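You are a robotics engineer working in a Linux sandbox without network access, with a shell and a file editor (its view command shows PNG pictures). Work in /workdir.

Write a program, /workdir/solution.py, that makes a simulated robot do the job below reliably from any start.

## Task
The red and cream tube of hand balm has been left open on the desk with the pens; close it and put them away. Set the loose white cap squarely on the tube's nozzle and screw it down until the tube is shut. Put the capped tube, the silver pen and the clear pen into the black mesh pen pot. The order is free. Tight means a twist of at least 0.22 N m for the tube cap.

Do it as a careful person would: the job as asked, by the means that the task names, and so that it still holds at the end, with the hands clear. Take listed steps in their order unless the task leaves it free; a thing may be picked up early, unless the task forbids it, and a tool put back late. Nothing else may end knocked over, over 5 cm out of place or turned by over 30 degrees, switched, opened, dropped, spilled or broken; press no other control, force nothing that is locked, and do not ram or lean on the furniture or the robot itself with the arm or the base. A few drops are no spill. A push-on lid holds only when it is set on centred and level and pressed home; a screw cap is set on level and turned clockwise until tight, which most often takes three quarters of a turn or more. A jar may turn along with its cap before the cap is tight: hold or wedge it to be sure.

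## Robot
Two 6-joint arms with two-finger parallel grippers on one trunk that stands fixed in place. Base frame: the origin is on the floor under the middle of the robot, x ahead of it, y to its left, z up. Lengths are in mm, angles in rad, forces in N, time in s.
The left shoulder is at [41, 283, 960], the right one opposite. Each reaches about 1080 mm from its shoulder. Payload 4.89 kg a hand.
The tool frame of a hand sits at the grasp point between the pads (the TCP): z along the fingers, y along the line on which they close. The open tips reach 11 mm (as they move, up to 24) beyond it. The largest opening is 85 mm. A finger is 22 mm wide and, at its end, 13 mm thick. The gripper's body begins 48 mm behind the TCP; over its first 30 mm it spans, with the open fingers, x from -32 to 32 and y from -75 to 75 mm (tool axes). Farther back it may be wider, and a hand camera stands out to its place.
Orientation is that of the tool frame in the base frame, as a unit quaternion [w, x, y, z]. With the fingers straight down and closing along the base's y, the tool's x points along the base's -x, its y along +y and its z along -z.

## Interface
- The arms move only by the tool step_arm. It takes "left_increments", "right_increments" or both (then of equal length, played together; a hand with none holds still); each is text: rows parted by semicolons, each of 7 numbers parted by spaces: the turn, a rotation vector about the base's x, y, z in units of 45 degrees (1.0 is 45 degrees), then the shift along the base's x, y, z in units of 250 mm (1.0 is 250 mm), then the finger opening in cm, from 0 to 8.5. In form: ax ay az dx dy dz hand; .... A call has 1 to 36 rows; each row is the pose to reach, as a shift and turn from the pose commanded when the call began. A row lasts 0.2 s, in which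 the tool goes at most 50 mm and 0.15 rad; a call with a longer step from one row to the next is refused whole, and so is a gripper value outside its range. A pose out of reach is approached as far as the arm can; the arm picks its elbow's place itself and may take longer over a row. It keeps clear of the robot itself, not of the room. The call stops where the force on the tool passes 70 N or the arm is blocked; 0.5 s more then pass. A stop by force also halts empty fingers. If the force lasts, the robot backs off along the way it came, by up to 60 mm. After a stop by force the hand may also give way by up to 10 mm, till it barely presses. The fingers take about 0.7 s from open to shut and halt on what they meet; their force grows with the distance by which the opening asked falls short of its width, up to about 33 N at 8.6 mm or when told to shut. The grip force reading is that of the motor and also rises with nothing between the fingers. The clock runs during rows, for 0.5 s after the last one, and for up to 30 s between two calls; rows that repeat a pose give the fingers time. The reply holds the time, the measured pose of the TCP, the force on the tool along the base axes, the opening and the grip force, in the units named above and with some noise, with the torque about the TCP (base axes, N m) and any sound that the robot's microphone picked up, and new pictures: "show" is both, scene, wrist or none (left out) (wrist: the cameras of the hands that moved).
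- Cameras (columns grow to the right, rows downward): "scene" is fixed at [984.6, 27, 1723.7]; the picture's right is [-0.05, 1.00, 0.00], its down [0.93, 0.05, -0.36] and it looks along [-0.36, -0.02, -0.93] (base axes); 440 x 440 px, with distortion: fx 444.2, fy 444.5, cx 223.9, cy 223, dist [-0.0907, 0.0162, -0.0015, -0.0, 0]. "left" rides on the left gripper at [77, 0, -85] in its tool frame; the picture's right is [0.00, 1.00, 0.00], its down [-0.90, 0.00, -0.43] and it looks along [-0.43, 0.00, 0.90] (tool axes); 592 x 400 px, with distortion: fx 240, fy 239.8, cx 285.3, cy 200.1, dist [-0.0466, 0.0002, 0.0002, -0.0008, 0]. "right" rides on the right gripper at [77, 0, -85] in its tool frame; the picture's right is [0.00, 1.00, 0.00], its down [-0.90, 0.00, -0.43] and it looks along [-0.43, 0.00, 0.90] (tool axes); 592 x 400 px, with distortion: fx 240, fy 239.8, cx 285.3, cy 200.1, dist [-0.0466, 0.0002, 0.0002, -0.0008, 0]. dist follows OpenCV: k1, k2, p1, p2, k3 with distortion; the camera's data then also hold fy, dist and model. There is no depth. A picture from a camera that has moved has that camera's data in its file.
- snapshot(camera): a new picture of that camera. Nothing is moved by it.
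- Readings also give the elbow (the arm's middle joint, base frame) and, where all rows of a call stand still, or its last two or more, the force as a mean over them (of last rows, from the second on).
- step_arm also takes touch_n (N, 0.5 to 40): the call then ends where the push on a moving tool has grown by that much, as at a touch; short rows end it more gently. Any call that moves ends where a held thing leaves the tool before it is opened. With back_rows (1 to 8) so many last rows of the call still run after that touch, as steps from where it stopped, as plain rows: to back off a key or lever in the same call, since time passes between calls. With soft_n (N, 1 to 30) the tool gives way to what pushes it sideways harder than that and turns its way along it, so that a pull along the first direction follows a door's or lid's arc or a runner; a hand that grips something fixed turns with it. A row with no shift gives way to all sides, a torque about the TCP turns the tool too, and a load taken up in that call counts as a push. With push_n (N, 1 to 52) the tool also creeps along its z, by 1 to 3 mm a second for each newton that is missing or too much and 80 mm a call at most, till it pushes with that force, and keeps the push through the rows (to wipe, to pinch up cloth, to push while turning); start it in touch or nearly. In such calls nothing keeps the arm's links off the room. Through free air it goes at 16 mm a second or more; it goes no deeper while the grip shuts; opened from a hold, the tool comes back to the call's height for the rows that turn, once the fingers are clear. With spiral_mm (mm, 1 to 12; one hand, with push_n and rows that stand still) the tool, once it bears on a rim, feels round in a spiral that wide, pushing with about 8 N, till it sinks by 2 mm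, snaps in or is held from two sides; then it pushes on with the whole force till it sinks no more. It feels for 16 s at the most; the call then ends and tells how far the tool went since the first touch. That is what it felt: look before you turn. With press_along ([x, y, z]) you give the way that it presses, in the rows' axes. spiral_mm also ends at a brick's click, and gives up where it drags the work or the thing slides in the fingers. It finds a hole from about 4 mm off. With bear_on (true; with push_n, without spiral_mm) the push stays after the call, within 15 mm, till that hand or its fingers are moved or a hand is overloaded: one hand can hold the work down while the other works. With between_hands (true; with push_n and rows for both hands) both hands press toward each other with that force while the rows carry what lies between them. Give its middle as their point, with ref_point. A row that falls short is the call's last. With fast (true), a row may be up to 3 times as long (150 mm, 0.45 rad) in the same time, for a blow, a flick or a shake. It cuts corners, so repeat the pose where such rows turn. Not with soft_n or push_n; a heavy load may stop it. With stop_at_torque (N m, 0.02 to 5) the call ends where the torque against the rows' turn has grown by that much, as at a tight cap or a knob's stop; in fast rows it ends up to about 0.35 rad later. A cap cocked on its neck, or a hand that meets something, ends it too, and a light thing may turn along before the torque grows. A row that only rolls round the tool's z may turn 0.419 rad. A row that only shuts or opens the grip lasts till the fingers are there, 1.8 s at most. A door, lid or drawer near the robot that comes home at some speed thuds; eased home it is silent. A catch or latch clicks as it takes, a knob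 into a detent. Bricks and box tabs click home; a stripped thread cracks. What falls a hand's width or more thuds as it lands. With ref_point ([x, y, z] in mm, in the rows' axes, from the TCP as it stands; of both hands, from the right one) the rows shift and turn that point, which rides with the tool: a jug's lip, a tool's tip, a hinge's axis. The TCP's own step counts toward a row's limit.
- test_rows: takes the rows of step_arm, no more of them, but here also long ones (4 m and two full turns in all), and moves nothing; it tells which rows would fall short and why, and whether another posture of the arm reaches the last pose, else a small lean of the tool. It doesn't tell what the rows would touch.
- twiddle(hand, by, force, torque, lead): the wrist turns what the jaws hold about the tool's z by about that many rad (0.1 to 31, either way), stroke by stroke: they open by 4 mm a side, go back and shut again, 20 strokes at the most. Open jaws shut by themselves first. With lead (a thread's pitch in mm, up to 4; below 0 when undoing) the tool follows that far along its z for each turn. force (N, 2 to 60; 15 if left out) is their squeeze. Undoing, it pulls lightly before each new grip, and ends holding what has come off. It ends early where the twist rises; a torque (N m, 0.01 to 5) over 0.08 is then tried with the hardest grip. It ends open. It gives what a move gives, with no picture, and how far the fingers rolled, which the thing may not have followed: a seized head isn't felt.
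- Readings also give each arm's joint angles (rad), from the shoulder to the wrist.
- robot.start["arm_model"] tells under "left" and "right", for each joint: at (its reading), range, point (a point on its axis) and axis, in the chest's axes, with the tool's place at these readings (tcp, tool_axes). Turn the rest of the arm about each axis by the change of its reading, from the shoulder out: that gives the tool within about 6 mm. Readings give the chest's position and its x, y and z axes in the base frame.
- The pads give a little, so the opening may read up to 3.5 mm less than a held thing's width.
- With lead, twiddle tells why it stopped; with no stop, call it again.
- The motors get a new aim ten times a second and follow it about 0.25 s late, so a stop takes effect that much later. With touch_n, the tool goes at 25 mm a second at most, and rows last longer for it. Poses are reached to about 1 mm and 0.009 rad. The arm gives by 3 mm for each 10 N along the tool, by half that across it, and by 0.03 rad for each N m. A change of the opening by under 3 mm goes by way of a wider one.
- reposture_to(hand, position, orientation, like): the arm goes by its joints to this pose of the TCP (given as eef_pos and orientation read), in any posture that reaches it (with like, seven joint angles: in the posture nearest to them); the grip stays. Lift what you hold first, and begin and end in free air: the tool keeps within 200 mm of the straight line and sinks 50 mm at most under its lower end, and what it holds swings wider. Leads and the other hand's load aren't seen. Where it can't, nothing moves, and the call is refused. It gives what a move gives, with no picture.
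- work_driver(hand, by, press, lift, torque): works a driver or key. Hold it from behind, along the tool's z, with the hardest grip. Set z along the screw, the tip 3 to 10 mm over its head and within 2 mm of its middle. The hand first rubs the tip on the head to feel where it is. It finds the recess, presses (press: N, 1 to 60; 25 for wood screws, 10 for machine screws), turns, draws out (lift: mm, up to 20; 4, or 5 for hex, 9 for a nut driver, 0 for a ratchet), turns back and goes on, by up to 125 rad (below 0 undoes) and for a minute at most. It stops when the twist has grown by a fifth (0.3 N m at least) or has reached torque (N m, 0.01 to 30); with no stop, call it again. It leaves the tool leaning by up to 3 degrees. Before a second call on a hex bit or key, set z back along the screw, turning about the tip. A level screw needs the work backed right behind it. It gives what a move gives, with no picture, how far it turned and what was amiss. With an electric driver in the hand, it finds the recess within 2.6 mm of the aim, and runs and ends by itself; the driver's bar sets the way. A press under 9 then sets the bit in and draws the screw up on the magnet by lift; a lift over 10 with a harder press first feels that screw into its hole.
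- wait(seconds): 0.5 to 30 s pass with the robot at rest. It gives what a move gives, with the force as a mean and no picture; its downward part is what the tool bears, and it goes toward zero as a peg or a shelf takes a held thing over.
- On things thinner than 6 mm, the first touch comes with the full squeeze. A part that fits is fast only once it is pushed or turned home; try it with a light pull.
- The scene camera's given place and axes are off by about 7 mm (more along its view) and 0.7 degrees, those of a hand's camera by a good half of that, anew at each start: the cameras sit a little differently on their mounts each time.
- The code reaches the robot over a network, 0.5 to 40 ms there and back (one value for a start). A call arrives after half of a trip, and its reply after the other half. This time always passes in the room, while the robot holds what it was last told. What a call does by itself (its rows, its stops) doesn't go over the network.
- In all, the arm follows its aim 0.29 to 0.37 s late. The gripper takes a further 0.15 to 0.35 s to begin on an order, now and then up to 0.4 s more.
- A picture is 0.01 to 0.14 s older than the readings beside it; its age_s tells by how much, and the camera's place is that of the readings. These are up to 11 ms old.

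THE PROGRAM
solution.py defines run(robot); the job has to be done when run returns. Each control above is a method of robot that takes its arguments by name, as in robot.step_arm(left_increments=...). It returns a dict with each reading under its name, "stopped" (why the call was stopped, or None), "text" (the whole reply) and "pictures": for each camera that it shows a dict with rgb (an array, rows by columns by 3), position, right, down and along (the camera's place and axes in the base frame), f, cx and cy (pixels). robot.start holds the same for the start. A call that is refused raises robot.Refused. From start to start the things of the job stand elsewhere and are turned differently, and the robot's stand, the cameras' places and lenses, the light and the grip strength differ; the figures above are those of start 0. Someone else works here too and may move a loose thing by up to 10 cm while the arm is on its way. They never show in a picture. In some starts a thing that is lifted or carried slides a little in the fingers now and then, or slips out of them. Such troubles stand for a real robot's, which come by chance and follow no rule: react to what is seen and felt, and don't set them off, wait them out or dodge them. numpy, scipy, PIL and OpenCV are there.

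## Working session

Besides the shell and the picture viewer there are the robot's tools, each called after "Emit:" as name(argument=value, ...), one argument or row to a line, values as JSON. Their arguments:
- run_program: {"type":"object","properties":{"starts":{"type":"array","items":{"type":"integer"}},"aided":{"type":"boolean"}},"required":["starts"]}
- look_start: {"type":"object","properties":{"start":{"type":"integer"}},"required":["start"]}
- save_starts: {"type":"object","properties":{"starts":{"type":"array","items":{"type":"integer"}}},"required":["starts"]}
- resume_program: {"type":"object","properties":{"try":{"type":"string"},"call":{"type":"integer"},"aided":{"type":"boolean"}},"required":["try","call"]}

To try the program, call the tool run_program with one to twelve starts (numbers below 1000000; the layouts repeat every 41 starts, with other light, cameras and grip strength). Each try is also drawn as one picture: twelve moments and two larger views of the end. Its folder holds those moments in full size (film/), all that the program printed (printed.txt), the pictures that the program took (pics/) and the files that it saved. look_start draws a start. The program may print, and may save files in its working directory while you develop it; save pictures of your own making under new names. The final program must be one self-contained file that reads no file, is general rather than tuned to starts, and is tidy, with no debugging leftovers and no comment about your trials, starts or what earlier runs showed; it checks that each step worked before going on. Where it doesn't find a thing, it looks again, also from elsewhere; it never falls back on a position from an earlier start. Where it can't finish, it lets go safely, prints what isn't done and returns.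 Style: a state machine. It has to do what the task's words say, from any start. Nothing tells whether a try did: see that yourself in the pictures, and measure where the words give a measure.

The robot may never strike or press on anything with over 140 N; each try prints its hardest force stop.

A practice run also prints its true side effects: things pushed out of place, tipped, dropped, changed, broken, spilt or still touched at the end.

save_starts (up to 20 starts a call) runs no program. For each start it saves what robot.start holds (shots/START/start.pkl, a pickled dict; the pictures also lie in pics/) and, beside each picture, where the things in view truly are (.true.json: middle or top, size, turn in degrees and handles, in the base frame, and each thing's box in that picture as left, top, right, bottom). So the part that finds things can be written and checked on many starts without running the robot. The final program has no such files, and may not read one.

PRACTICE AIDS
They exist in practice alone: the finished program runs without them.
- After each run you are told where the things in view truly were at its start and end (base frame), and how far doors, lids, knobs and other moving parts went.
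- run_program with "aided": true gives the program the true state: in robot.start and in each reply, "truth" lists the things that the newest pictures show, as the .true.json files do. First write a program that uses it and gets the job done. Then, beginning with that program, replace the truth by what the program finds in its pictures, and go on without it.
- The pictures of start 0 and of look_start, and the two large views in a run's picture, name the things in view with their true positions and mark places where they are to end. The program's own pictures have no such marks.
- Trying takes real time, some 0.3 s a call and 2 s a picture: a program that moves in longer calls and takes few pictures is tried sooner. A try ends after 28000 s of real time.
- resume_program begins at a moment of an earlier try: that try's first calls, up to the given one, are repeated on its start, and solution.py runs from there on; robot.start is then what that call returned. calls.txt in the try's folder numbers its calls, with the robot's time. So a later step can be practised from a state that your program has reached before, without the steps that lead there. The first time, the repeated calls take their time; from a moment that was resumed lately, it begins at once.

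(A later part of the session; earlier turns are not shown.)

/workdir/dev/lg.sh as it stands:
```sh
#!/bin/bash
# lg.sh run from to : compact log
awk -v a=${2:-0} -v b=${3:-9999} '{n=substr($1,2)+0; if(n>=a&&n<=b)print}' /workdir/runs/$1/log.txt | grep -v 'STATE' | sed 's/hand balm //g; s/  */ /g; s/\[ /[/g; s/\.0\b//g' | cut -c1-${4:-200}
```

Emit:
run_program(
  starts=[246,248,251,253,255,257,260,262,265,268,271,274],
  aided=true,
)

```text
start 246: the program ran to its end; ended at 553 s after 279 calls; force stops 0; side effects: none; picture: runs/047_start246/film.png
truly, at the start (base frame, mm): hand balm tube middle [799.0, 143.0, 759.0], turned -1.0 degrees; pen pot middle [724.0, -132.0, 802.0], turned 34.0 degrees; silver pen middle [827.0, 35.0, 758.0], turned -35.0 degrees; clear pen middle [932.0, 59.0, 758.0], turned 109.0 degrees; bench side speaker level knob middle [911.0, -412.0, 970.0], turned to 135.0 degrees (shut 0.0, open 270.0); bench side speaker power button middle [972.0, -271.0, 968.0], slid to -0.0 (shut 0.0, open 2.0); grey laptop lid middle [807.0, -400.0, 770.0], turned to -0.0 degrees (shut 0.0, open 105.0); grey laptop middle [808.0, -401.0, 759.0], turned -147.0 degrees
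truly, at the end (base frame, mm): hand balm tube middle [748.0, -140.0, 799.0], turned 68.0 degrees; pen pot middle [731.0, -133.0, 802.0], turned 33.0 degrees; silver pen middle [732.0, -158.0, 824.0], turned -85.0 degrees; clear pen middle [753.0, -120.0, 830.0], turned 21.0 degrees; tube cap middle [753.0, -142.0, 853.0], turned 16.0 degrees
truly, parts that move: bench side speaker level knob turns from 0 (shut) to 270 (open) degrees: 135 at the start, 135 to 135 on the way, 135 at the end; bench side speaker power button slides from 0 (shut) to 2 (open) mm: -0 at the start, -0 to -0 on the way, -0 at the end; grey laptop lid turns from 0 (shut) to 105 (open) degrees: -0 at the start, -0 to -0 on the way, -0 at the end; volume knob turns from 0 (shut) to 270 (open) degrees: 0 at the start, 0 to 0 on the way, 0 at the end; mic gain knob turns from 0 (shut) to 270 (open) degrees: 0 at the start, 0 to 0 on the way, 0 at the end; line gain knob turns from 0 (shut) to 270 (open) degrees: 0 at the start, 0 to 0 on the way, 0 at the end; monitor screen turns from 0 (shut) to 16 (open) degrees: -0 at the start, -0 to -0 on the way, -0 at the end; mouse click button slides from 0 (shut) to 1 (open) mm: -0 at the start, -0 to -0 on the way, -0 at the end
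Setback: the left hand was stopped: stopped in row 7 (left hand): the held thing left the tool; the commanded pose is now the measured one.
Done: the shut tube and both pens are in the pot.

start 248: the program ran to its end; ended at 1050 s after 516 calls; force stops 0; side effects: none; picture: runs/047_start248/film.png
truly, at the start (base frame, mm): hand balm tube middle [849.0, 93.0, 759.0], turned -1.0 degrees; pen pot middle [801.0, -143.0, 802.0], turned -121.0 degrees; silver pen middle [920.0, -58.0, 758.0], turned -90.0 degrees; clear pen middle [1003.0, -29.0, 758.0], turned 36.0 degrees; bench side speaker level knob middle [961.0, -462.0, 970.0], turned to 135.0 degrees (shut 0.0, open 270.0); grey laptop lid middle [857.0, -450.0, 770.0], turned to -0.0 degrees (shut 0.0, open 105.0); grey laptop middle [858.0, -451.0, 759.0], turned -147.0 degrees
truly, at the end (base frame, mm): hand balm tube middle [807.0, -162.0, 799.0], turned -161.0 degrees; pen pot middle [802.0, -146.0, 802.0], turned -123.0 degrees; silver pen middle [805.0, -120.0, 825.0], turned 91.0 degrees; clear pen middle [827.0, -152.0, 830.0], turned -30.0 degrees; tube cap middle [809.0, -169.0, 852.0], turned 71.0 degrees
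truly, parts that move: bench side speaker level knob turns from 0 (shut) to 270 (open) degrees: 135 at the start, 135 to 135 on the way, 135 at the end; grey laptop lid turns from 0 (shut) to 105 (open) degrees: -0 at the start, -0 to -0 on the way, -0 at the end; volume knob turns from 0 (shut) to 270 (open) degrees: 0 at the start, 0 to 0 on the way, 0 at the end; mic gain knob turns from 0 (shut) to 270 (open) degrees: 0 at the start, 0 to 0 on the way, 0 at the end; line gain knob turns from 0 (shut) to 270 (open) degrees: 0 at the start, 0 to 0 on the way, 0 at the end; monitor screen turns from 0 (shut) to 16 (open) degrees: -0 at the start, -0 to -0 on the way, -0 at the end; monitor dimmer button slides from 0 (shut) to 2 (open) mm: -0 at the start, -0 to -0 on the way, -0 at the end; monitor brighter button slides from 0 (shut) to 2 (open) mm: -0 at the start, -0 to -0 on the way, -0 at the end
Setback: the right hand was stopped: stopped in row 21 (right hand): the held thing left the tool; the commanded pose is now the measured one.
Setback: the left hand was stopped: stopped in row 7 (left hand): the held thing left the tool; the commanded pose is now the measured one.
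Setback: the right hand was stopped: stopped in row 12 (right hand): the held thing left the tool; the commanded pose is now the measured one.
Setback: the pen is no longer where it was.
Setback: the pen has slipped out.
Setback: the right hand was stopped: stopped in row 7 (right hand): the held thing left the tool; the commanded pose is now the measured one.
Setback: the right hand was stopped: stopped in row 7 (right hand): the held thing left the tool; the commanded pose is now the measured one.
Done: the shut tube and both pens are in the pot.

start 251: the program ran to its end; ended at 502 s after 244 calls; force stops 0; side effects: none; picture: runs/047_start251/film.png
truly, at the start (base frame, mm): hand balm tube middle [799.0, 93.0, 759.0], turned -1.0 degrees; pen pot middle [747.0, -43.0, 802.0], turned 46.0 degrees; silver pen middle [873.0, -105.0, 758.0], turned 75.0 degrees; clear pen middle [947.0, 39.0, 758.0], turned 130.0 degrees; tube cap middle [770.0, 180.0, 760.0], turned -90.0 degrees
truly, at the end (base frame, mm): hand balm tube middle [759.0, -59.0, 799.0], turned 40.0 degrees; pen pot middle [749.0, -46.0, 802.0], turned 44.0 degrees; silver pen middle [742.0, -21.0, 824.0], turned 106.0 degrees; clear pen middle [773.0, -42.0, 830.0], turned -3.0 degrees
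truly, parts that move: volume knob turns from 0 (shut) to 270 (open) degrees: 0 at the start, 0 to 0 on the way, 0 at the end; mic gain knob turns from 0 (shut) to 270 (open) degrees: 0 at the start, 0 to 0 on the way, 0 at the end; line gain knob turns from 0 (shut) to 270 (open) degrees: 0 at the start, 0 to 0 on the way, 0 at the end; monitor screen turns from 0 (shut) to 16 (open) degrees: -0 at the start, -0 to -0 on the way, -0 at the end; monitor dimmer button slides from 0 (shut) to 2 (open) mm: -0 at the start, -0 to -0 on the way, -0 at the end; monitor brighter button slides from 0 (shut) to 2 (open) mm: -0 at the start, -0 to -0 on the way, -0 at the end; mouse click button slides from 0 (shut) to 1 (open) mm: -0 at the start, -0 to -0 on the way, -0 at the end; laptop second ctrl key slides from 0 (shut) to 1 (open) mm: -0 at the start, -0 to -0 on the way, -0 at the end
Done: the shut tube and both pens are in the pot.

start 253: the program ran to its end; ended at 651 s after 322 calls; force stops 0; side effects: none; picture: runs/047_start253/film.png
truly, at the start (base frame, mm): hand balm tube middle [799.0, 143.0, 759.0], turned -1.0 degrees; pen pot middle [756.0, -42.0, 802.0], turned -102.0 degrees; silver pen middle [957.0, 48.0, 758.0], turned -24.0 degrees; clear pen middle [894.0, 223.0, 758.0], turned -119.0 degrees; bench side speaker power button middle [972.0, -271.0, 968.0], slid to -0.0 (shut 0.0, open 2.0); grey laptop lid middle [807.0, -400.0, 770.0], turned to -0.0 degrees (shut 0.0, open 105.0); grey laptop middle [808.0, -401.0, 759.0], turned -147.0 degrees
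truly, at the end (base frame, mm): hand balm tube middle [764.0, -56.0, 799.0], turned 54.0 degrees; pen pot middle [756.0, -42.0, 802.0], turned -102.0 degrees; silver pen middle [783.0, -39.0, 825.0], turned -22.0 degrees; clear pen middle [747.0, -48.0, 821.0], turned -127.0 degrees
truly, parts that move: bench side speaker power button slides from 0 (shut) to 2 (open) mm: -0 at the start, -0 to -0 on the way, -0 at the end; grey laptop lid turns from 0 (shut) to 105 (open) degrees: -0 at the start, -0 to -0 on the way, -0 at the end; volume knob turns from 0 (shut) to 270 (open) degrees: 0 at the start, 0 to 0 on the way, 0 at the end; mic gain knob turns from 0 (shut) to 270 (open) degrees: 0 at the start, 0 to 0 on the way, 0 at the end; line gain knob turns from 0 (shut) to 270 (open) degrees: 0 at the start, 0 to 0 on the way, 0 at the end; monitor screen turns from 0 (shut) to 16 (open) degrees: -0 at the start, -0 to -0 on the way, -0 at the end; mouse click button slides from 0 (shut) to 1 (open) mm: -0 at the start, -0 to -0 on the way, -0 at the end; monitor power button slides from 0 (shut) to 2 (open) mm: -0 at the start, -0 to -0 on the way, -0 at the end
Setback: the right hand was stopped: stopped in row 15 (right hand): the held thing left the tool; the commanded pose is now the measured one.
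Done: the shut tube and both pens are in the pot.

start 255: the program ran to its end; ended at 560 s after 272 calls; force stops 0; side effects: none; picture: runs/047_start255/film.png
truly, at the start (base frame, mm): hand balm tube middle [799.0, 93.0, 759.0], turned -1.0 degrees; pen pot middle [785.0, -136.0, 802.0], turned 157.0 degrees; silver pen middle [912.0, -148.0, 758.0], turned -84.0 degrees; clear pen middle [956.0, 36.0, 758.0], turned 68.0 degrees; tube cap middle [770.0, 180.0, 760.0], turned -90.0 degrees; bench side speaker power button middle [972.0, -321.0, 968.0], slid to -0.0 (shut 0.0, open 2.0); grey laptop lid middle [807.0, -450.0, 770.0], turned to -0.0 degrees (shut 0.0, open 105.0); laptop second alt key middle [837.0, 465.0, 766.0], slid to -0.0 (shut 0.0, open 1.0); laptop fn key middle [856.0, 444.0, 766.0], slid to -0.0 (shut 0.0, open 1.0); grey laptop middle [808.0, -451.0, 759.0], turned -147.0 degrees
truly, at the end (base frame, mm): hand balm tube middle [796.0, -152.0, 799.0], turned 39.0 degrees; pen pot middle [785.0, -137.0, 802.0], turned 157.0 degrees; silver pen middle [770.0, -116.0, 825.0], turned 130.0 degrees; clear pen middle [811.0, -134.0, 830.0], turned -8.0 degrees; tube cap middle [800.0, -156.0, 853.0], turned -13.0 degrees
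truly, parts that move: bench side speaker power button slides from 0 (shut) to 2 (open) mm: -0 at the start, -0 to -0 on the way, -0 at the end; grey laptop lid turns from 0 (shut) to 105 (open) degrees: -0 at the start, -0 to -0 on the way, -0 at the end; laptop second alt key slides from 0 (shut) to 1 (open) mm: -0 at the start, -0 to -0 on the way, -0 at the end; laptop fn key slides from 0 (shut) to 1 (open) mm: -0 at the start, -0 to -0 on the way, -0 at the end; volume knob turns from 0 (shut) to 270 (open) degrees: 0 at the start, 0 to 0 on the way, 0 at the end; mic gain knob turns from 0 (shut) to 270 (open) degrees: 0 at the start, 0 to 0 on the way, 0 at the end; line gain knob turns from 0 (shut) to 270 (open) degrees: 0 at the start, 0 to 0 on the way, 0 at the end; monitor screen turns from 0 (shut) to 16 (open) degrees: -0 at the start, -0 to -0 on the way, -0 at the end
Done: the shut tube and both pens are in the pot.

start 257: the program ran to its end; ended at 721 s after 363 calls; force stops 0; side effects: none; picture: runs/047_start257/film.png
truly, at the start (base frame, mm): hand balm tube middle [899.0, 93.0, 759.0], turned -1.0 degrees; pen pot middle [792.0, -50.0, 802.0], turned -118.0 degrees; silver pen middle [921.0, -142.0, 758.0], turned 99.0 degrees; clear pen middle [982.0, 106.0, 758.0], turned 118.0 degrees
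truly, at the end (base frame, mm): hand balm tube middle [792.0, -64.0, 799.0], turned 2.0 degrees; pen pot middle [792.0, -50.0, 802.0], turned -118.0 degrees; silver pen middle [798.0, -25.0, 825.0], turned 80.0 degrees; clear pen middle [817.0, -60.0, 830.0], turned -39.0 degrees
truly, parts that move: volume knob turns from 0 (shut) to 270 (open) degrees: 0 at the start, 0 to 0 on the way, 0 at the end; mic gain knob turns from 0 (shut) to 270 (open) degrees: 0 at the start, 0 to 0 on the way, 0 at the end; line gain knob turns from 0 (shut) to 270 (open) degrees: 0 at the start, 0 to 0 on the way, 0 at the end; monitor screen turns from 0 (shut) to 16 (open) degrees: -0 at the start, -0 to -0 on the way, -0 at the end; mouse click button slides from 0 (shut) to 1 (open) mm: -0 at the start, -0 to -0 on the way, -0 at the end; silver pen button slides from 0 (shut) to 4 (open) mm: -0 at the start, -0 to -0 on the way, -0 at the end; clear pen button slides from 0 (shut) to 4 (open) mm: -0 at the start, -0 to -0 on the way, -0 at the end; monitor dimmer button slides from 0 (shut) to 2 (open) mm: -0 at the start, -0 to -0 on the way, -0 at the end
Setback: the pot has been moved.
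Setback: the cap would not go onto the nozzle.
Done: the shut tube and both pens are in the pot.

start 260: the program ran to its end; ended at 493 s after 241 calls; force stops 0; side effects: none; picture: runs/047_start260/film.png
truly, at the start (base frame, mm): hand balm tube middle [849.0, 93.0, 759.0], turned -1.0 degrees; pen pot middle [818.0, -85.0, 802.0], turned -86.0 degrees; silver pen middle [956.0, -158.0, 758.0], turned 96.0 degrees; clear pen middle [979.0, 43.0, 758.0], turned -149.0 degrees
truly, at the end (base frame, mm): hand balm tube middle [826.0, -107.0, 799.0], turned 26.0 degrees; pen pot middle [822.0, -93.0, 802.0], turned -93.0 degrees; silver pen middle [822.0, -67.0, 825.0], turned 82.0 degrees; clear pen middle [846.0, -101.0, 829.0], turned -47.0 degrees
truly, parts that move: volume knob turns from 0 (shut) to 270 (open) degrees: 0 at the start, 0 to 0 on the way, 0 at the end; mic gain knob turns from 0 (shut) to 270 (open) degrees: 0 at the start, 0 to 0 on the way, 0 at the end; line gain knob turns from 0 (shut) to 270 (open) degrees: 0 at the start, 0 to 0 on the way, 0 at the end; monitor screen turns from 0 (shut) to 16 (open) degrees: -0 at the start, -0 to -0 on the way, -0 at the end; mouse click button slides from 0 (shut) to 1 (open) mm: -0 at the start, -0 to -0 on the way, -0 at the end; monitor dimmer button slides from 0 (shut) to 2 (open) mm: -0 at the start, -0 to -0 on the way, -0 at the end; laptop second ctrl key slides from 0 (shut) to 1 (open) mm: -0 at the start, -0 to -0 on the way, -0 at the end; laptop fn key slides from 0 (shut) to 1 (open) mm: -0 at the start, -0 to -0 on the way, -0 at the end
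Done: the shut tube and both pens are in the pot.

start 262: the program ran to its end; ended at 575 s after 282 calls; force stops 0; side effects: none; picture: runs/047_start262/film.png
truly, at the start (base frame, mm): hand balm tube middle [899.0, 43.0, 759.0], turned -1.0 degrees; pen pot middle [896.0, -104.0, 802.0], turned 136.0 degrees; silver pen middle [1006.0, -140.0, 758.0], turned 90.0 degrees; clear pen middle [1022.0, 38.0, 758.0], turned -175.0 degrees
truly, at the end (base frame, mm): hand balm tube middle [886.0, -117.0, 799.0], turned 152.0 degrees; pen pot middle [896.0, -104.0, 802.0], turned 136.0 degrees; silver pen middle [915.0, -88.0, 824.0], turned 36.0 degrees; clear pen middle [889.0, -79.0, 830.0], turned 98.0 degrees
truly, parts that move: volume knob turns from 0 (shut) to 270 (open) degrees: 0 at the start, 0 to 0 on the way, 0 at the end; mic gain knob turns from 0 (shut) to 270 (open) degrees: 0 at the start, 0 to 0 on the way, 0 at the end; monitor screen turns from 0 (shut) to 16 (open) degrees: -0 at the start, -0 to -0 on the way, -0 at the end; laptop second ctrl key slides from 0 (shut) to 1 (open) mm: -0 at the start, -0 to -0 on the way, -0 at the end; line gain knob turns from 0 (shut) to 270 (open) degrees: 0 at the start, 0 to 0 on the way, 0 at the end; laptop fn key slides from 0 (shut) to 1 (open) mm: -0 at the start, -0 to -0 on the way, -0 at the end; laptop second shift key slides from 0 (shut) to 1 (open) mm: -0 at the start, -0 to -0 on the way, -0 at the end; laptop second alt key slides from 0 (shut) to 1 (open) mm: -0 at the start, -0 to -0 on the way, -0 at the end
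Done: the shut tube and both pens are in the pot.

start 265: the program ran to its end; ended at 544 s after 272 calls; force stops 0; side effects: none; picture: runs/047_start265/film.png
truly, at the start (base frame, mm): hand balm tube middle [899.0, 143.0, 759.0], turned -1.0 degrees; pen pot middle [869.0, -37.0, 802.0], turned 168.0 degrees; silver pen middle [1009.0, -44.0, 758.0], turned 11.0 degrees; clear pen middle [1009.0, 86.0, 758.0], turned -15.0 degrees
truly, at the end (base frame, mm): hand balm tube middle [867.0, -59.0, 799.0], turned -1.0 degrees; pen pot middle [869.0, -42.0, 802.0], turned 165.0 degrees; silver pen middle [870.0, -18.0, 824.0], turned 96.0 degrees; clear pen middle [891.0, -56.0, 830.0], turned -40.0 degrees
truly, parts that move: volume knob turns from 0 (shut) to 270 (open) degrees: 0 at the start, 0 to 0 on the way, 0 at the end; mic gain knob turns from 0 (shut) to 270 (open) degrees: 0 at the start, 0 to 0 on the way, 0 at the end; line gain knob turns from 0 (shut) to 270 (open) degrees: 0 at the start, 0 to 0 on the way, 0 at the end; monitor screen turns from 0 (shut) to 16 (open) degrees: -0 at the start, -0 to -0 on the way, -0 at the end; bench side speaker power button slides from 0 (shut) to 2 (open) mm: -0 at the start, -0 to -0 on the way, -0 at the end; mouse click button slides from 0 (shut) to 1 (open) mm: -0 at the start, -0 to -0 on the way, -0 at the end; monitor brighter button slides from 0 (shut) to 2 (open) mm: -0 at the start, -0 to -0 on the way, -0 at the end; monitor power button slides from 0 (shut) to 2 (open) mm: -0 at the start, -0 to -0 on the way, -0 at the end
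Done: the shut tube and both pens are in the pot.

start 268: the program ran to its end; ended at 575 s after 288 calls; force stops 0; side effects: none; picture: runs/047_start268/film.png
truly, at the start (base frame, mm): hand balm tube middle [849.0, 93.0, 759.0], turned -1.0 degrees; pen pot middle [770.0, 10.0, 802.0], turned 8.0 degrees; silver pen middle [997.0, -26.0, 758.0], turned -75.0 degrees; clear pen middle [1005.0, 78.0, 758.0], turned 175.0 degrees; tube cap middle [820.0, 180.0, 760.0], turned -90.0 degrees; laptop alt key middle [795.0, 568.0, 766.0], slid to -0.0 (shut 0.0, open 1.0); laptop space key middle [840.0, 517.0, 766.0], slid to -0.0 (shut 0.0, open 1.0); laptop sys key middle [779.0, 586.0, 766.0], slid to -0.0 (shut 0.0, open 1.0); laptop ctrl key middle [762.0, 605.0, 766.0], slid to -0.0 (shut 0.0, open 1.0); black laptop middle [852.0, 515.0, 759.0], turned -48.0 degrees; laptop letter c key middle [826.0, 562.0, 766.0], slid to -0.0 (shut 0.0, open 1.0); laptop letter x key middle [814.0, 576.0, 766.0], slid to -0.0 (shut 0.0, open 1.0); laptop letter v key middle [839.0, 548.0, 766.0], slid to -0.0 (shut 0.0, open 1.0)
truly, at the end (base frame, mm): hand balm tube middle [771.0, -6.0, 799.0], turned 10.0 degrees; pen pot middle [770.0, 9.0, 802.0], turned 7.0 degrees; silver pen middle [767.0, 34.0, 824.0], turned 107.0 degrees; clear pen middle [796.0, 0.0, 830.0], turned -40.0 degrees; silver pen button middle [762.0, 50.0, 894.0], slid to -0.0 (shut 0.0, open 4.0)
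truly, parts that move: laptop alt key slides from 0 (shut) to 1 (open) mm: -0 at the start, -0 to -0 on the way, -0 at the end; laptop space key slides from 0 (shut) to 1 (open) mm: -0 at the start, -0 to -0 on the way, -0 at the end; laptop sys key slides from 0 (shut) to 1 (open) mm: -0 at the start, -0 to -0 on the way, -0 at the end; laptop ctrl key slides from 0 (shut) to 1 (open) mm: -0 at the start, -0 to -0 on the way, -0 at the end; laptop letter c key slides from 0 (shut) to 1 (open) mm: -0 at the start, -0 to -0 on the way, -0 at the end; laptop letter x key slides from 0 (shut) to 1 (open) mm: -0 at the start, -0 to -0 on the way, -0 at the end; laptop letter v key slides from 0 (shut) to 1 (open) mm: -0 at the start, -0 to -0 on the way, -0 at the end; volume knob turns from 0 (shut) to 270 (open) degrees: 0 at the start, 0 to 0 on the way, 0 at the end
Done: the shut tube and both pens are in the pot.

start 271: the program ran to its end; ended at 628 s after 304 calls; force stops 0; side effects: none; picture: runs/047_start271/film.png
truly, at the start (base frame, mm): hand balm tube middle [899.0, 93.0, 759.0], turned -1.0 degrees; pen pot middle [916.0, -81.0, 802.0], turned -161.0 degrees; silver pen middle [1043.0, -40.0, 758.0], turned -142.0 degrees; clear pen middle [1012.0, 131.0, 758.0], turned -80.0 degrees
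truly, at the end (base frame, mm): hand balm tube middle [871.0, -81.0, 799.0], turned 162.0 degrees; pen pot middle [880.0, -66.0, 802.0], turned -172.0 degrees; silver pen middle [887.0, -56.0, 817.0], turned -4.0 degrees; clear pen middle [890.0, -67.0, 821.0], turned -3.0 degrees
truly, parts that move: volume knob turns from 0 (shut) to 270 (open) degrees: 0 at the start, 0 to 0 on the way, 0 at the end; mic gain knob turns from 0 (shut) to 270 (open) degrees: 0 at the start, 0 to 0 on the way, 0 at the end; line gain knob turns from 0 (shut) to 270 (open) degrees: 0 at the start, 0 to 0 on the way, 0 at the end; monitor screen turns from 0 (shut) to 16 (open) degrees: -0 at the start, -0 to -0 on the way, -0 at the end; mouse click button slides from 0 (shut) to 1 (open) mm: -0 at the start, -0 to -0 on the way, -0 at the end; monitor dimmer button slides from 0 (shut) to 2 (open) mm: -0 at the start, -0 to -0 on the way, -0 at the end; monitor brighter button slides from 0 (shut) to 2 (open) mm: -0 at the start, -0 to -0 on the way, -0 at the end; laptop second ctrl key slides from 0 (shut) to 1 (open) mm: -0 at the start, -0 to -0 on the way, -0 at the end
Done: the shut tube and both pens are in the pot.

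start 274: the program ran to its end; ended at 515 s after 252 calls; force stops 0; side effects: none; picture: runs/047_start274/film.png
truly, at the start (base frame, mm): hand balm tube middle [849.0, 143.0, 759.0], turned -1.0 degrees; pen pot middle [843.0, -55.0, 802.0], turned 0.0 degrees; silver pen middle [965.0, 94.0, 758.0], turned -49.0 degrees; clear pen middle [935.0, 231.0, 758.0], turned 113.0 degrees; laptop space key middle [840.0, 568.0, 766.0], slid to -0.0 (shut 0.0, open 1.0); laptop alt key middle [795.0, 619.0, 766.0], slid to -0.0 (shut 0.0, open 1.0); tube cap middle [820.0, 230.0, 760.0], turned -90.0 degrees; laptop second alt key middle [887.0, 515.0, 766.0], slid to -0.0 (shut 0.0, open 1.0); laptop sys key middle [779.0, 636.0, 766.0], slid to -0.0 (shut 0.0, open 1.0); black laptop middle [852.0, 565.0, 759.0], turned -48.0 degrees; laptop letter b key middle [851.0, 584.0, 766.0], slid to -0.0 (shut 0.0, open 1.0); laptop letter v key middle [839.0, 598.0, 766.0], slid to -0.0 (shut 0.0, open 1.0); laptop letter n key middle [864.0, 570.0, 766.0], slid to -0.0 (shut 0.0, open 1.0); laptop letter c key middle [826.0, 612.0, 766.0], slid to -0.0 (shut 0.0, open 1.0); laptop letter m key middle [876.0, 555.0, 766.0], slid to -0.0 (shut 0.0, open 1.0); laptop fn key middle [906.0, 494.0, 766.0], slid to -0.0 (shut 0.0, open 1.0)
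truly, at the end (base frame, mm): hand balm tube middle [837.0, -44.0, 799.0], turned 30.0 degrees; pen pot middle [843.0, -55.0, 802.0], turned 0.0 degrees; silver pen middle [837.0, -80.0, 825.0], turned -100.0 degrees; clear pen middle [863.0, -73.0, 830.0], turned -38.0 degrees
truly, parts that move: laptop space key slides from 0 (shut) to 1 (open) mm: -0 at the start, -0 to -0 on the way, -0 at the end; laptop alt key slides from 0 (shut) to 1 (open) mm: -0 at the start, -0 to -0 on the way, -0 at the end; laptop second alt key slides from 0 (shut) to 1 (open) mm: -0 at the start, -0 to -0 on the way, -0 at the end; laptop sys key slides from 0 (shut) to 1 (open) mm: -0 at the start, -0 to -0 on the way, -0 at the end; laptop letter b key slides from 0 (shut) to 1 (open) mm: -0 at the start, -0 to -0 on the way, -0 at the end; laptop letter v key slides from 0 (shut) to 1 (open) mm: -0 at the start, -0 to -0 on the way, -0 at the end; laptop letter n key slides from 0 (shut) to 1 (open) mm: -0 at the start, -0 to -0 on the way, -0 at the end; laptop letter c key slides from 0 (shut) to 1 (open) mm: -0 at the start, -0 to -0 on the way, -0 at the end
Done: the shut tube and both pens are in the pot.
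```

```bash
cd /workdir/dev; cat fake_0120.txt | cut -c1-170 | tail -40; ./lg.sh 047_start257 30 190 230 | grep -v -E "seen|calibr" | head -60
```

```text
31 ok   15s calls 200 slips 6 hits 0 nudges 0 shifts 8 pot 27 {} 
33 ok   8s calls 104 slips 1 hits 0 nudges 0 shifts 2 pot 28 {} 
35 ok   5s calls 104 slips 1 hits 0 nudges 0 shifts 3 pot 39 {} 
37 ok   10s calls 162 slips 4 hits 0 nudges 0 shifts 5 pot 0 {} 
39 ok   7s calls 114 slips 1 hits 0 nudges 0 shifts 3 pot 42 {} 
41 ok   14s calls 201 slips 3 hits 0 nudges 0 shifts 8 pot 0 {} 
43 ok   6s calls 138 slips 5 hits 0 nudges 0 shifts 2 pot 0 {} 
45 ok   6s calls 109 slips 1 hits 1 nudges 0 shifts 2 pot 0 {'the pot has been moved.': 1} 
47 ok   8s calls 142 slips 2 hits 0 nudges 0 shifts 4 pot 0 {} 
49 ok   14s calls 118 slips 1 hits 0 nudges 0 shifts 4 pot 26 {'a close look shows no cap where on': 1} 
51 ok   9s calls 117 slips 1 hits 0 nudges 0 shifts 4 pot 59 {} 
53 ok   6s calls 108 slips 0 hits 0 nudges 0 shifts 3 pot 0 {} 
55 ok   58s calls 182 slips 4 hits 0 nudges 2 shifts 4 pot 70 {} PRINT Not done: the pot is not back in its place.
57 ok   20s calls 105 slips 1 hits 0 nudges 0 shifts 3 pot 49 {} 
59 ok   16s calls 139 slips 3 hits 0 nudges 0 shifts 4 pot 0 {'the pot has been moved.': 1} 
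61 ok   9s calls 135 slips 6 hits 0 nudges 0 shifts 2 pot 0 {} 
63 ok   35s calls 298 slips 15 hits 0 nudges 0 shifts 12 pot 0 {'the pot has been moved.': 1} 
65 ok   26s calls 202 slips 7 hits 0 nudges 1 shifts 8 pot 38 {} 
67 ok   9s calls 118 slips 4 hits 0 nudges 0 shifts 3 pot 0 {} 
69 ok   7s calls 128 slips 4 hits 0 nudges 0 shifts 3 pot 0 {} 
71 ok   19s calls 237 slips 13 hits 0 nudges 0 shifts 10 pot 0 {} 
73 ok   6s calls 108 slips 3 hits 0 nudges 0 shifts 3 pot 0 {} 
75 ok   8s calls 125 slips 2 hits 0 nudges 0 shifts 2 pot 0 {} 
77 ok   32s calls 488 slips 22 hits 0 nudges 0 shifts 20 pot 40 {} 
79 ok   14s calls 137 slips 4 hits 0 nudges 0 shifts 6 pot 0 {} 
81 ok   19s calls 293 slips 17 hits 0 nudges 0 shifts 9 pot 0 {} 
83 ok   10s calls 181 slips 7 hits 0 nudges 0 shifts 3 pot 0 {} 
85 ok   139s calls 411 slips 19 hits 0 nudges 0 shifts 24 pot 0 {} 
87 ok   24s calls 260 slips 15 hits 0 nudges 0 shifts 12 pot 0 {} 
89 ok   16s calls 276 slips 16 hits 0 nudges 0 shifts 8 pot 0 {} 
[32 71s] cap <cap [870.6 180.9 760.4] ax 0/0 s 1.00> <cap [870.6 180.9 760.4] ax 0/0 s 1.00> [(1, np.float64(0.98), np.float32(-0.01))] tube:[899, 93, 759]t82 tube cap:[870, 180, 760]t0
[32 71s] shift left ([870.6 180.9 774.8] z -0/0 x 90) ([806. 103. 774.8] z 0/0 x 90)
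[36 77s] again <cap [870.6 180.9 760.4] ax 0/0 s 1.00> <cap [870.5 180.5 760.4] ax 0/0 s 0.95>
[42 86s] touch [-0.7 -0.6 0.1]
[46 92s] grip 23.90
[58 118s] cap <cap [805.1 103.2 760.4] ax 0/0 s 1.00> <cap [805.1 103.2 760.4] ax 0/0 s 1.00> [(1, np.float64(0.98), np.float32(-0.01)), (1, np.float64(0.98), np.float32(0.01))] tube:[899, 93, 759]t82 tube cap:[805, 102, 760]t0
[62 125s] PRINT Setback: the pot has been moved.
[73 148s] cap <cap [804.9 103.3 760.4] ax 0/0 s 1.00> <cap [804.9 103.3 760.4] ax 0/0 s 1.00> [(1, np.float64(0.98), np.float32(0.01)), (1, np.float64(0.98), np.float32(0.01))] tube:[899, 93, 759]t82 tube cap:[805, 102, 760]t0
[73 148s] shift left ([898.9 76.3 775.3] z -180/0 x 89) ([881. 87.1 775.3] z 90/0 x 90)
[77 154s] again <tube [899.3 92.2 759.2] ax -91/82 s 0.87> <tube [899.8 91.7 759.2] ax -92/82 s 0.89>
[83 162s] touch [-0.2 0.4 -0. ]
[87 168s] grip 28.00
[100 194s] cap <cap [805. 103.5 760.4] ax 0/0 s 1.00> <cap [805. 103.5 760.4] ax 0/0 s 1.00> [(1, np.float64(0.98), np.float32(0.01)), (1, np.float64(0.98), np.float32(0))] tube:[882, 104, 759]t82 tube cap:[805, 102, 760]t0
[104 201s] again <tube [882.2 103.8 759.2] ax -91/82 s 0.84> <tube [882.5 104.3 759.2] ax -91/82 s 0.91>
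[110 210s] touch [1.1 0.4 0.1]
[114 216s] grip 27.80
[115 218s] capping ([912.2 193.8 824. ] z -50/13 x -50) ([805. 103.5 774.8] z -180/0 x -120) ([916. 0. 837.9] z -98/70 x -98) ([908.1 -68.3 938.3] z 83/26 x 172)
[121 231s] again <cap [805. 103.5 760.4] ax 0/0 s 1.00> <cap [804.4 103.3 760.4] ax 0/0 s 1.00>
[127 240s] touch [-0.5 0.2 0.2]
[131 245s] grip 24.00
[137 256s] tube in hand <tube [-15.4 -1. 16.7] ax -0/84 s 0.84> ([-15.3 -0.8 16.5] z 1/97 x -89) 0.86
[141 262s] cap in hand <cap [0.3 0.9 17.8] ax 165/180 s 1.00> ([-0.1 0.9 17. ] z 174/1 x -120) 0.80
[144 266s] pre 57.05 tube:[914, -10, 817]t26 tube cap:[912, -39, 875]t27
[145 269s] set False 49.89 tube:[914, -10, 817]t27 tube cap:[912, -36, 868]t27 [0.4, -1.1, 1.4]
[146 270s] PRINT Setback: the cap would not go onto the nozzle.
[168 320s] cap <cap [856.2 -125.7 760.4] ax 0/0 s 1.00> <cap [856.2 -125.7 760.4] ax 0/0 s 1.00> [(1, np.float64(0.98), np.float32(0)), (1, np.float64(0.98), np.float32(-0))] tube:[885, 54, 759]t82 tube cap:[856, -127, 760]t0
[175 334s] again <tube [885.6 53.6 759.2] ax -88/82 s 0.93> <tube [886.1 54.2 759.2] ax -89/82 s 0.92>
[181 343s] touch [0.2 -0.3 0.3]
[185 349s] grip 28.00
[186 351s] capping ([916. 0. 837.9] z -98/75 x -98) ([856.2 -125.7 774.8] z -0/0 x -60) ([916. 0. 837.9] z -98/75 x -98) ([906.9 -59.5 943.3] z 82/21 x 172)
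```

```bash
cd /workdir; grep -h -E "^(NOZZLE_TOP|CAP_SET_ON|CAP_SHUT|CAP_HEIGHT|TIGHT|SNUG|PITCH)" src/*.py; for r in runs/044_* runs/047_*; do echo -n "$(basename $r) "; grep -E "\] (pre|set) " $r/log.txt | sed -E 's/hand balm //g; s/\[[0-9]+ [0-9]+s\] //; s/tube:\[[^]]*\]t[0-9.]*//; s/tube cap:\[[^]]*\]t[0-9.]*//' | tr '\n' ';' | sed 's/  */ /g'; echo; done; grep -n "def feel" -A22 src/45_move.py
```

```text
CAP_SET_ON, CAP_SHUT = 49.6, 46.2           # the cap's rim when it rests on the thread, and when it is shut
PITCH = 3.2                                 # of the thread
SNUG, TIGHT = 0.1, 0.22                     # N m
044_start166 pre 56.37 ;set True 50.26 [-0.4, -0.3, 0.9];
044_start169 pre 56.99 ;set True 49.38 [-0.8, -0.1, 0.2];
044_start177 pre 57.02 ;set True 50.26 [0.6, -0.2, 0.5];
044_start206 pre 56.97 ;set True 49.38 [-0.8, 0.6, 0.4];
044_start208 pre 56.30 ;set True 50.20 [0.7, 0.1, 0.5];
044_start212 pre 56.91 ;set True 50.01 [0.7, 0.3, 1.0];
044_start213 pre 56.76 ;set True 50.82 [2.6, -1.7, 0.3];
044_start220 pre 56.94 ;set True 50.22 [0.1, 0.2, -0.8];
044_start221 pre 56.49 ;set True 49.69 [-1.8, 0.0, 1.2];
044_start224 pre 56.01 ;set True 49.69 [-0.4, 0.0, -0.1];
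044_start227 pre 57.28 ;set True 49.55 [-0.9, -0.6, 0.1];
044_start230 pre 56.44 ;set True 49.07 [0.0, -0.4, 1.5];
047_start246 pre 56.56 ;set True 50.55 [-0.5, -0.1, 0.4];
047_start248 pre 56.79 ;set True 50.25 [0.3, 0.3, 0.8];
047_start251 pre 56.27 ;set True 50.11 [-0.2, -0.6, 0.1];
047_start253 pre 56.85 ;set True 49.99 [0.5, -0.3, 0.5];
047_start255 pre 55.94 ;set True 49.35 [-0.3, 0.1, 0.1];
047_start257 pre 57.05 ;set False 49.89 [0.4, -1.1, 1.4];pre 55.81 ;set True 50.42 [0.4, -1.0, 0.0];
047_start260 pre 56.53 ;set True 50.02 [-1.3, 0.2, 0.0];
047_start262 pre 56.44 ;set True 50.18 [-0.5, -0.4, -0.3];
047_start265 pre 56.19 ;set True 49.15 [1.2, -0.4, 0.9];
047_start268 pre 56.58 ;set True 49.60 [0.6, -0.7, 0.2];
047_start271 pre 56.12 ;set True 50.14 [-0.2, -0.6, -0.6];
047_start274 pre 57.12 ;set True 49.53 [-0.7, -0.7, -0.1];
164:    def feel(self, shift, force, step=2.0):
165-        """Creep by this shift. Returns whether the hand touched something on the way."""
166-        stopped = self.play(self.line(self.pose, self.pose.shifted(shift), step), touch_n=force)
167-        if stopped and "force on the tool" not in stopped:
168-            raise Setback(f"the {self.name} hand was stopped: {stopped}")
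169-        return bool(stopped)
170-
171-    def fingers(self, opening):
172-        self.grip = opening
173-        self.play([self.pose] * 3)
174-
175-    def clasp(self, thing, widths):
176-        """Shut the fingers on a thing, and check that they feel its width."""
177-        self.fingers(0.0)
178-        log("grip", self.opening)  #DEV
179-        if not widths[0] < self.opening < widths[1]:
180-            raise Setback(f"the {self.name} fingers missed the {thing.kind}")
181-        self.hold(thing)
182-
183-    def release(self, opening):
184-        self.load = None
185-        self.fingers(opening)
186-
```

```bash
cd /workdir; grep -E "^ *(143|144|145|146)\b" runs/047_start257/calls.txt | cut -c1-900; sed -n 1,165p src/45_move.py
```

```text
143 264.2 s step_arm
144 265.5 s step_arm
145 268.8 s step_arm
146 270.1 s step_arm
ROWS = 22                   # in one call
HOVER = 45.0                # a load is carried this high, and the hand looks once more from this far over a grasp


class Arm(Kinematics):
    """One arm with its hand, what it holds, and its moves."""
    MARGIN = 15.0

    def __init__(self, body, name, side):
        super().__init__(side)
        self.body, self.name = body, name
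        self.grip = 85.0            # the opening that is asked for
        self.load = None            # the held thing, in the tool's axes
        self.rest = None            # a pose of the hand in which that thing is on the desk
        self.home = Pose(np.array([480.0, 330.0 * side, 1080.0]), DOWN)

    @property
    def other(self):
        return self.body.right if self is self.body.left else self.body.left

    @property
    def pose(self):
        w, x, y, z = self.body.readings[self.name + "_orientation"]
        return Pose(np.array(self.body.readings[self.name + "_eef_pos"], float),
                    Rotation.from_quat([x, y, z, w]).as_matrix())

    @property
    def opening(self):
        return self.body.readings[self.name + "_gripper_width"]

    @property
    def held(self):
        """The held thing where it is now."""
        return self.load.moved(self.pose @ self.load.pose)

    @property
    def holds(self):
        return self.load is not None and self.opening > 4

    def check_grip(self):
        if not self.holds:
            raise Setback(f"the {self.load.kind} has slipped out")

    def hold(self, thing):
        self.load = thing.moved(self.pose.inverse() @ thing.pose)

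    # ------------------------------------------------------------------------------------------ planning

    def stance(self, pose=None, opening=None, load=None):
        """The arm at a pose, by default as it is now."""
        if pose is None:
            return Stance(self, self.pose, self.opening, self.load)
        return Stance(self, pose, self.opening if opening is None else opening, load)

    def route(self, start, goal, but=(), beside=None, detours=0):
        """The rows of a short way from one stance to a pose that keeps clear of everything, or None.

        It tries a few plain ways to leave either end, and so many detours that are drawn by lot.
        """
        room, beside, lot = self.body.room, (beside or self.other.stance()).balls(), np.random.default_rng(0)

        def gap(pose):
            return replace(start, pose=pose).gap(but, beside)

        ends = [(start.pose.p, np.nan_to_num(gap(start.pose), neginf=0)), (goal.p, gap(goal))]

        def clear(pose):
            return gap(pose) >= min(self.MARGIN, *(g - 1.5 + 0.15 * np.linalg.norm(pose.p - p) for p, g in ends))

        def ways_out(pose):
            inward = unit((self.shoulder - pose.p) * [1, 1, 0])
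            up, back, off = map(pose.shifted, (45 * Z, -70 * pose.z, 200 * Z + 130 * inward))
            further = [pose.shifted(by) for by in (110 * Z, -150 * pose.z, 110 * Z + 70 * inward)]
            further += [up.nudged(lot.normal(0, [45, 45, 45, 12, 12, 12])) for _ in range(detours)]
            ways = [[up], [back], [off], [up, off], *([p] for p in further)]
            return [[]] + [way for way in ways if min(map(gap, way)) > self.MARGIN / 2]

        @functools.lru_cache(None)
        def leg(a, b):
            poses = self.line(a, b)
            return poses if all(map(clear, poses[len(poses) // 2:] + poses[:len(poses) // 2])) else None

        @functools.lru_cache(None)
        def cost(a, b):
            """A leg's length, with a surcharge where a load that fell could be lost.

            A steep pen topples over, and an upright tube springs farther than a slanted one.
            """
            length = np.linalg.norm(b.p - a.p) + 30 * turned(a.R, b.R)
            if not start.load:
                return length
            first, last = (replace(start, pose=pose).held for pose in (a, b))
            places, axes = np.linspace(first.p, last.p, 7), unit(np.linspace(first.axis, last.axis, 7))
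            landings = places + 0.6 * first.length * axes[:, 2:] * unit(axes * [1, 1, 0])
            scatter = {"pen": 0.3, "cap": 0.6, "tube": np.interp(axes[:, 2], [0.9, 0.97], [0.4, 1.0])}[first.kind]
            spare = room.from_loss(landings) - 20 - scatter * (places[:, 2] - room.desk)
            return length * (1 + 10 * np.mean(1 - np.tanh(spare / 40)))

        def best(ways):
            plans = [list(zip([start.pose, *way], [*way, goal])) for way in ways]
            for legs in sorted(plans, key=lambda legs: sum(cost(a, b) for a, b in legs)):
                if all(leg(a, b) for a, b in [legs[0], legs[-1], *legs[1:-1]]):
                    return [pose for a, b in legs for pose in leg(a, b) + [b]]
            return None

        if ends[1][1] < 0:
            return None
        rising, middles = self.rising_ways(start, goal), [[]] if start.load else [[], [self.home]]
        return (None if rising else best([[]])) or best(
            rising + [a + m + b[::-1] for a, m, b in itertools.product(ways_out(start.pose), middles, ways_out(goal))])

    @staticmethod
    def rising_ways(start, goal):
        """Ways for a load to get up to a higher goal: at once, or else under the goal or beside it."""
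        if not start.load:
            return []
        low, high = (replace(start, pose=pose).held.balls()[:, 2].min() for pose in (start.pose, goal))
        rise, besides = (high - low) * Z, [100 * heading(yaw) for yaw in range(-135, 136, 45)]
        ways = [[goal.shifted(beside - rise), goal.shifted(beside)] for beside in besides]
        ways += [[start.pose.shifted(rise + part * (goal.p - start.pose.p) * [1, 1, 0])] for part in (0, 0.25, 0.5)]
        return ways + [[goal.shifted(-rise)]] if rise[2] > 30 else []

    # ------------------------------------------------------------------------------------------ moving

    def play(self, poses, **options):
        """Run these poses as rows. Returns why they were stopped, or None."""
        base = self.pose
        for first in range(0, len(poses), ROWS):
            part = poses[first:first + ROWS]
            rows = [(*rotvec(p.R @ base.R.T) / (np.pi / 4), *(p.p - base.p) / 250, self.grip / 10) for p in part]
            text = "; ".join(" ".join(f"{value:.5f}" for value in row) for row in rows)
            stopped = self.body.call("step_arm", **{self.name + "_increments": text}, **options)["stopped"]
            if stopped:
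                return stopped
            base = part[-1]
        return None

    def follow(self, poses):
        stopped = self.play(poses + poses[-1:] * 2)
        if stopped:
            raise Setback(f"the {self.name} hand was stopped: {stopped}")
        if np.linalg.norm(self.pose.p - poses[-1].p) > 12:
            raise Setback(f"the {self.name} hand fell short of its aim")

    def go(self, goal, but=()):
        """Travel to a pose by a way that is clear."""
        if np.linalg.norm(self.pose.p - goal.p) > 2 or turned(self.pose.R, goal.R) > 0.01:
            poses = self.route(self.stance(), goal, but) or self.route(self.stance(), goal, but, detours=70)
            if poses is None:
                raise Setback(f"the {self.name} hand has no clear way")
            self.follow(poses)

    def slide(self, goal, step=20.0):
        """A short straight move that its planner has checked."""
        self.follow(self.line(self.pose, goal, step))

    def settle(self, goal, tolerance=0.5):
        """A short straight move, repeated until the reading agrees."""
        for _ in range(3):
            if np.linalg.norm(self.pose.p - goal.p) < tolerance and turned(self.pose.R, goal.R) < 0.006:
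                return
            self.slide(goal)

    def feel(self, shift, force, step=2.0):
        """Creep by this shift. Returns whether the hand touched something on the way."""
```

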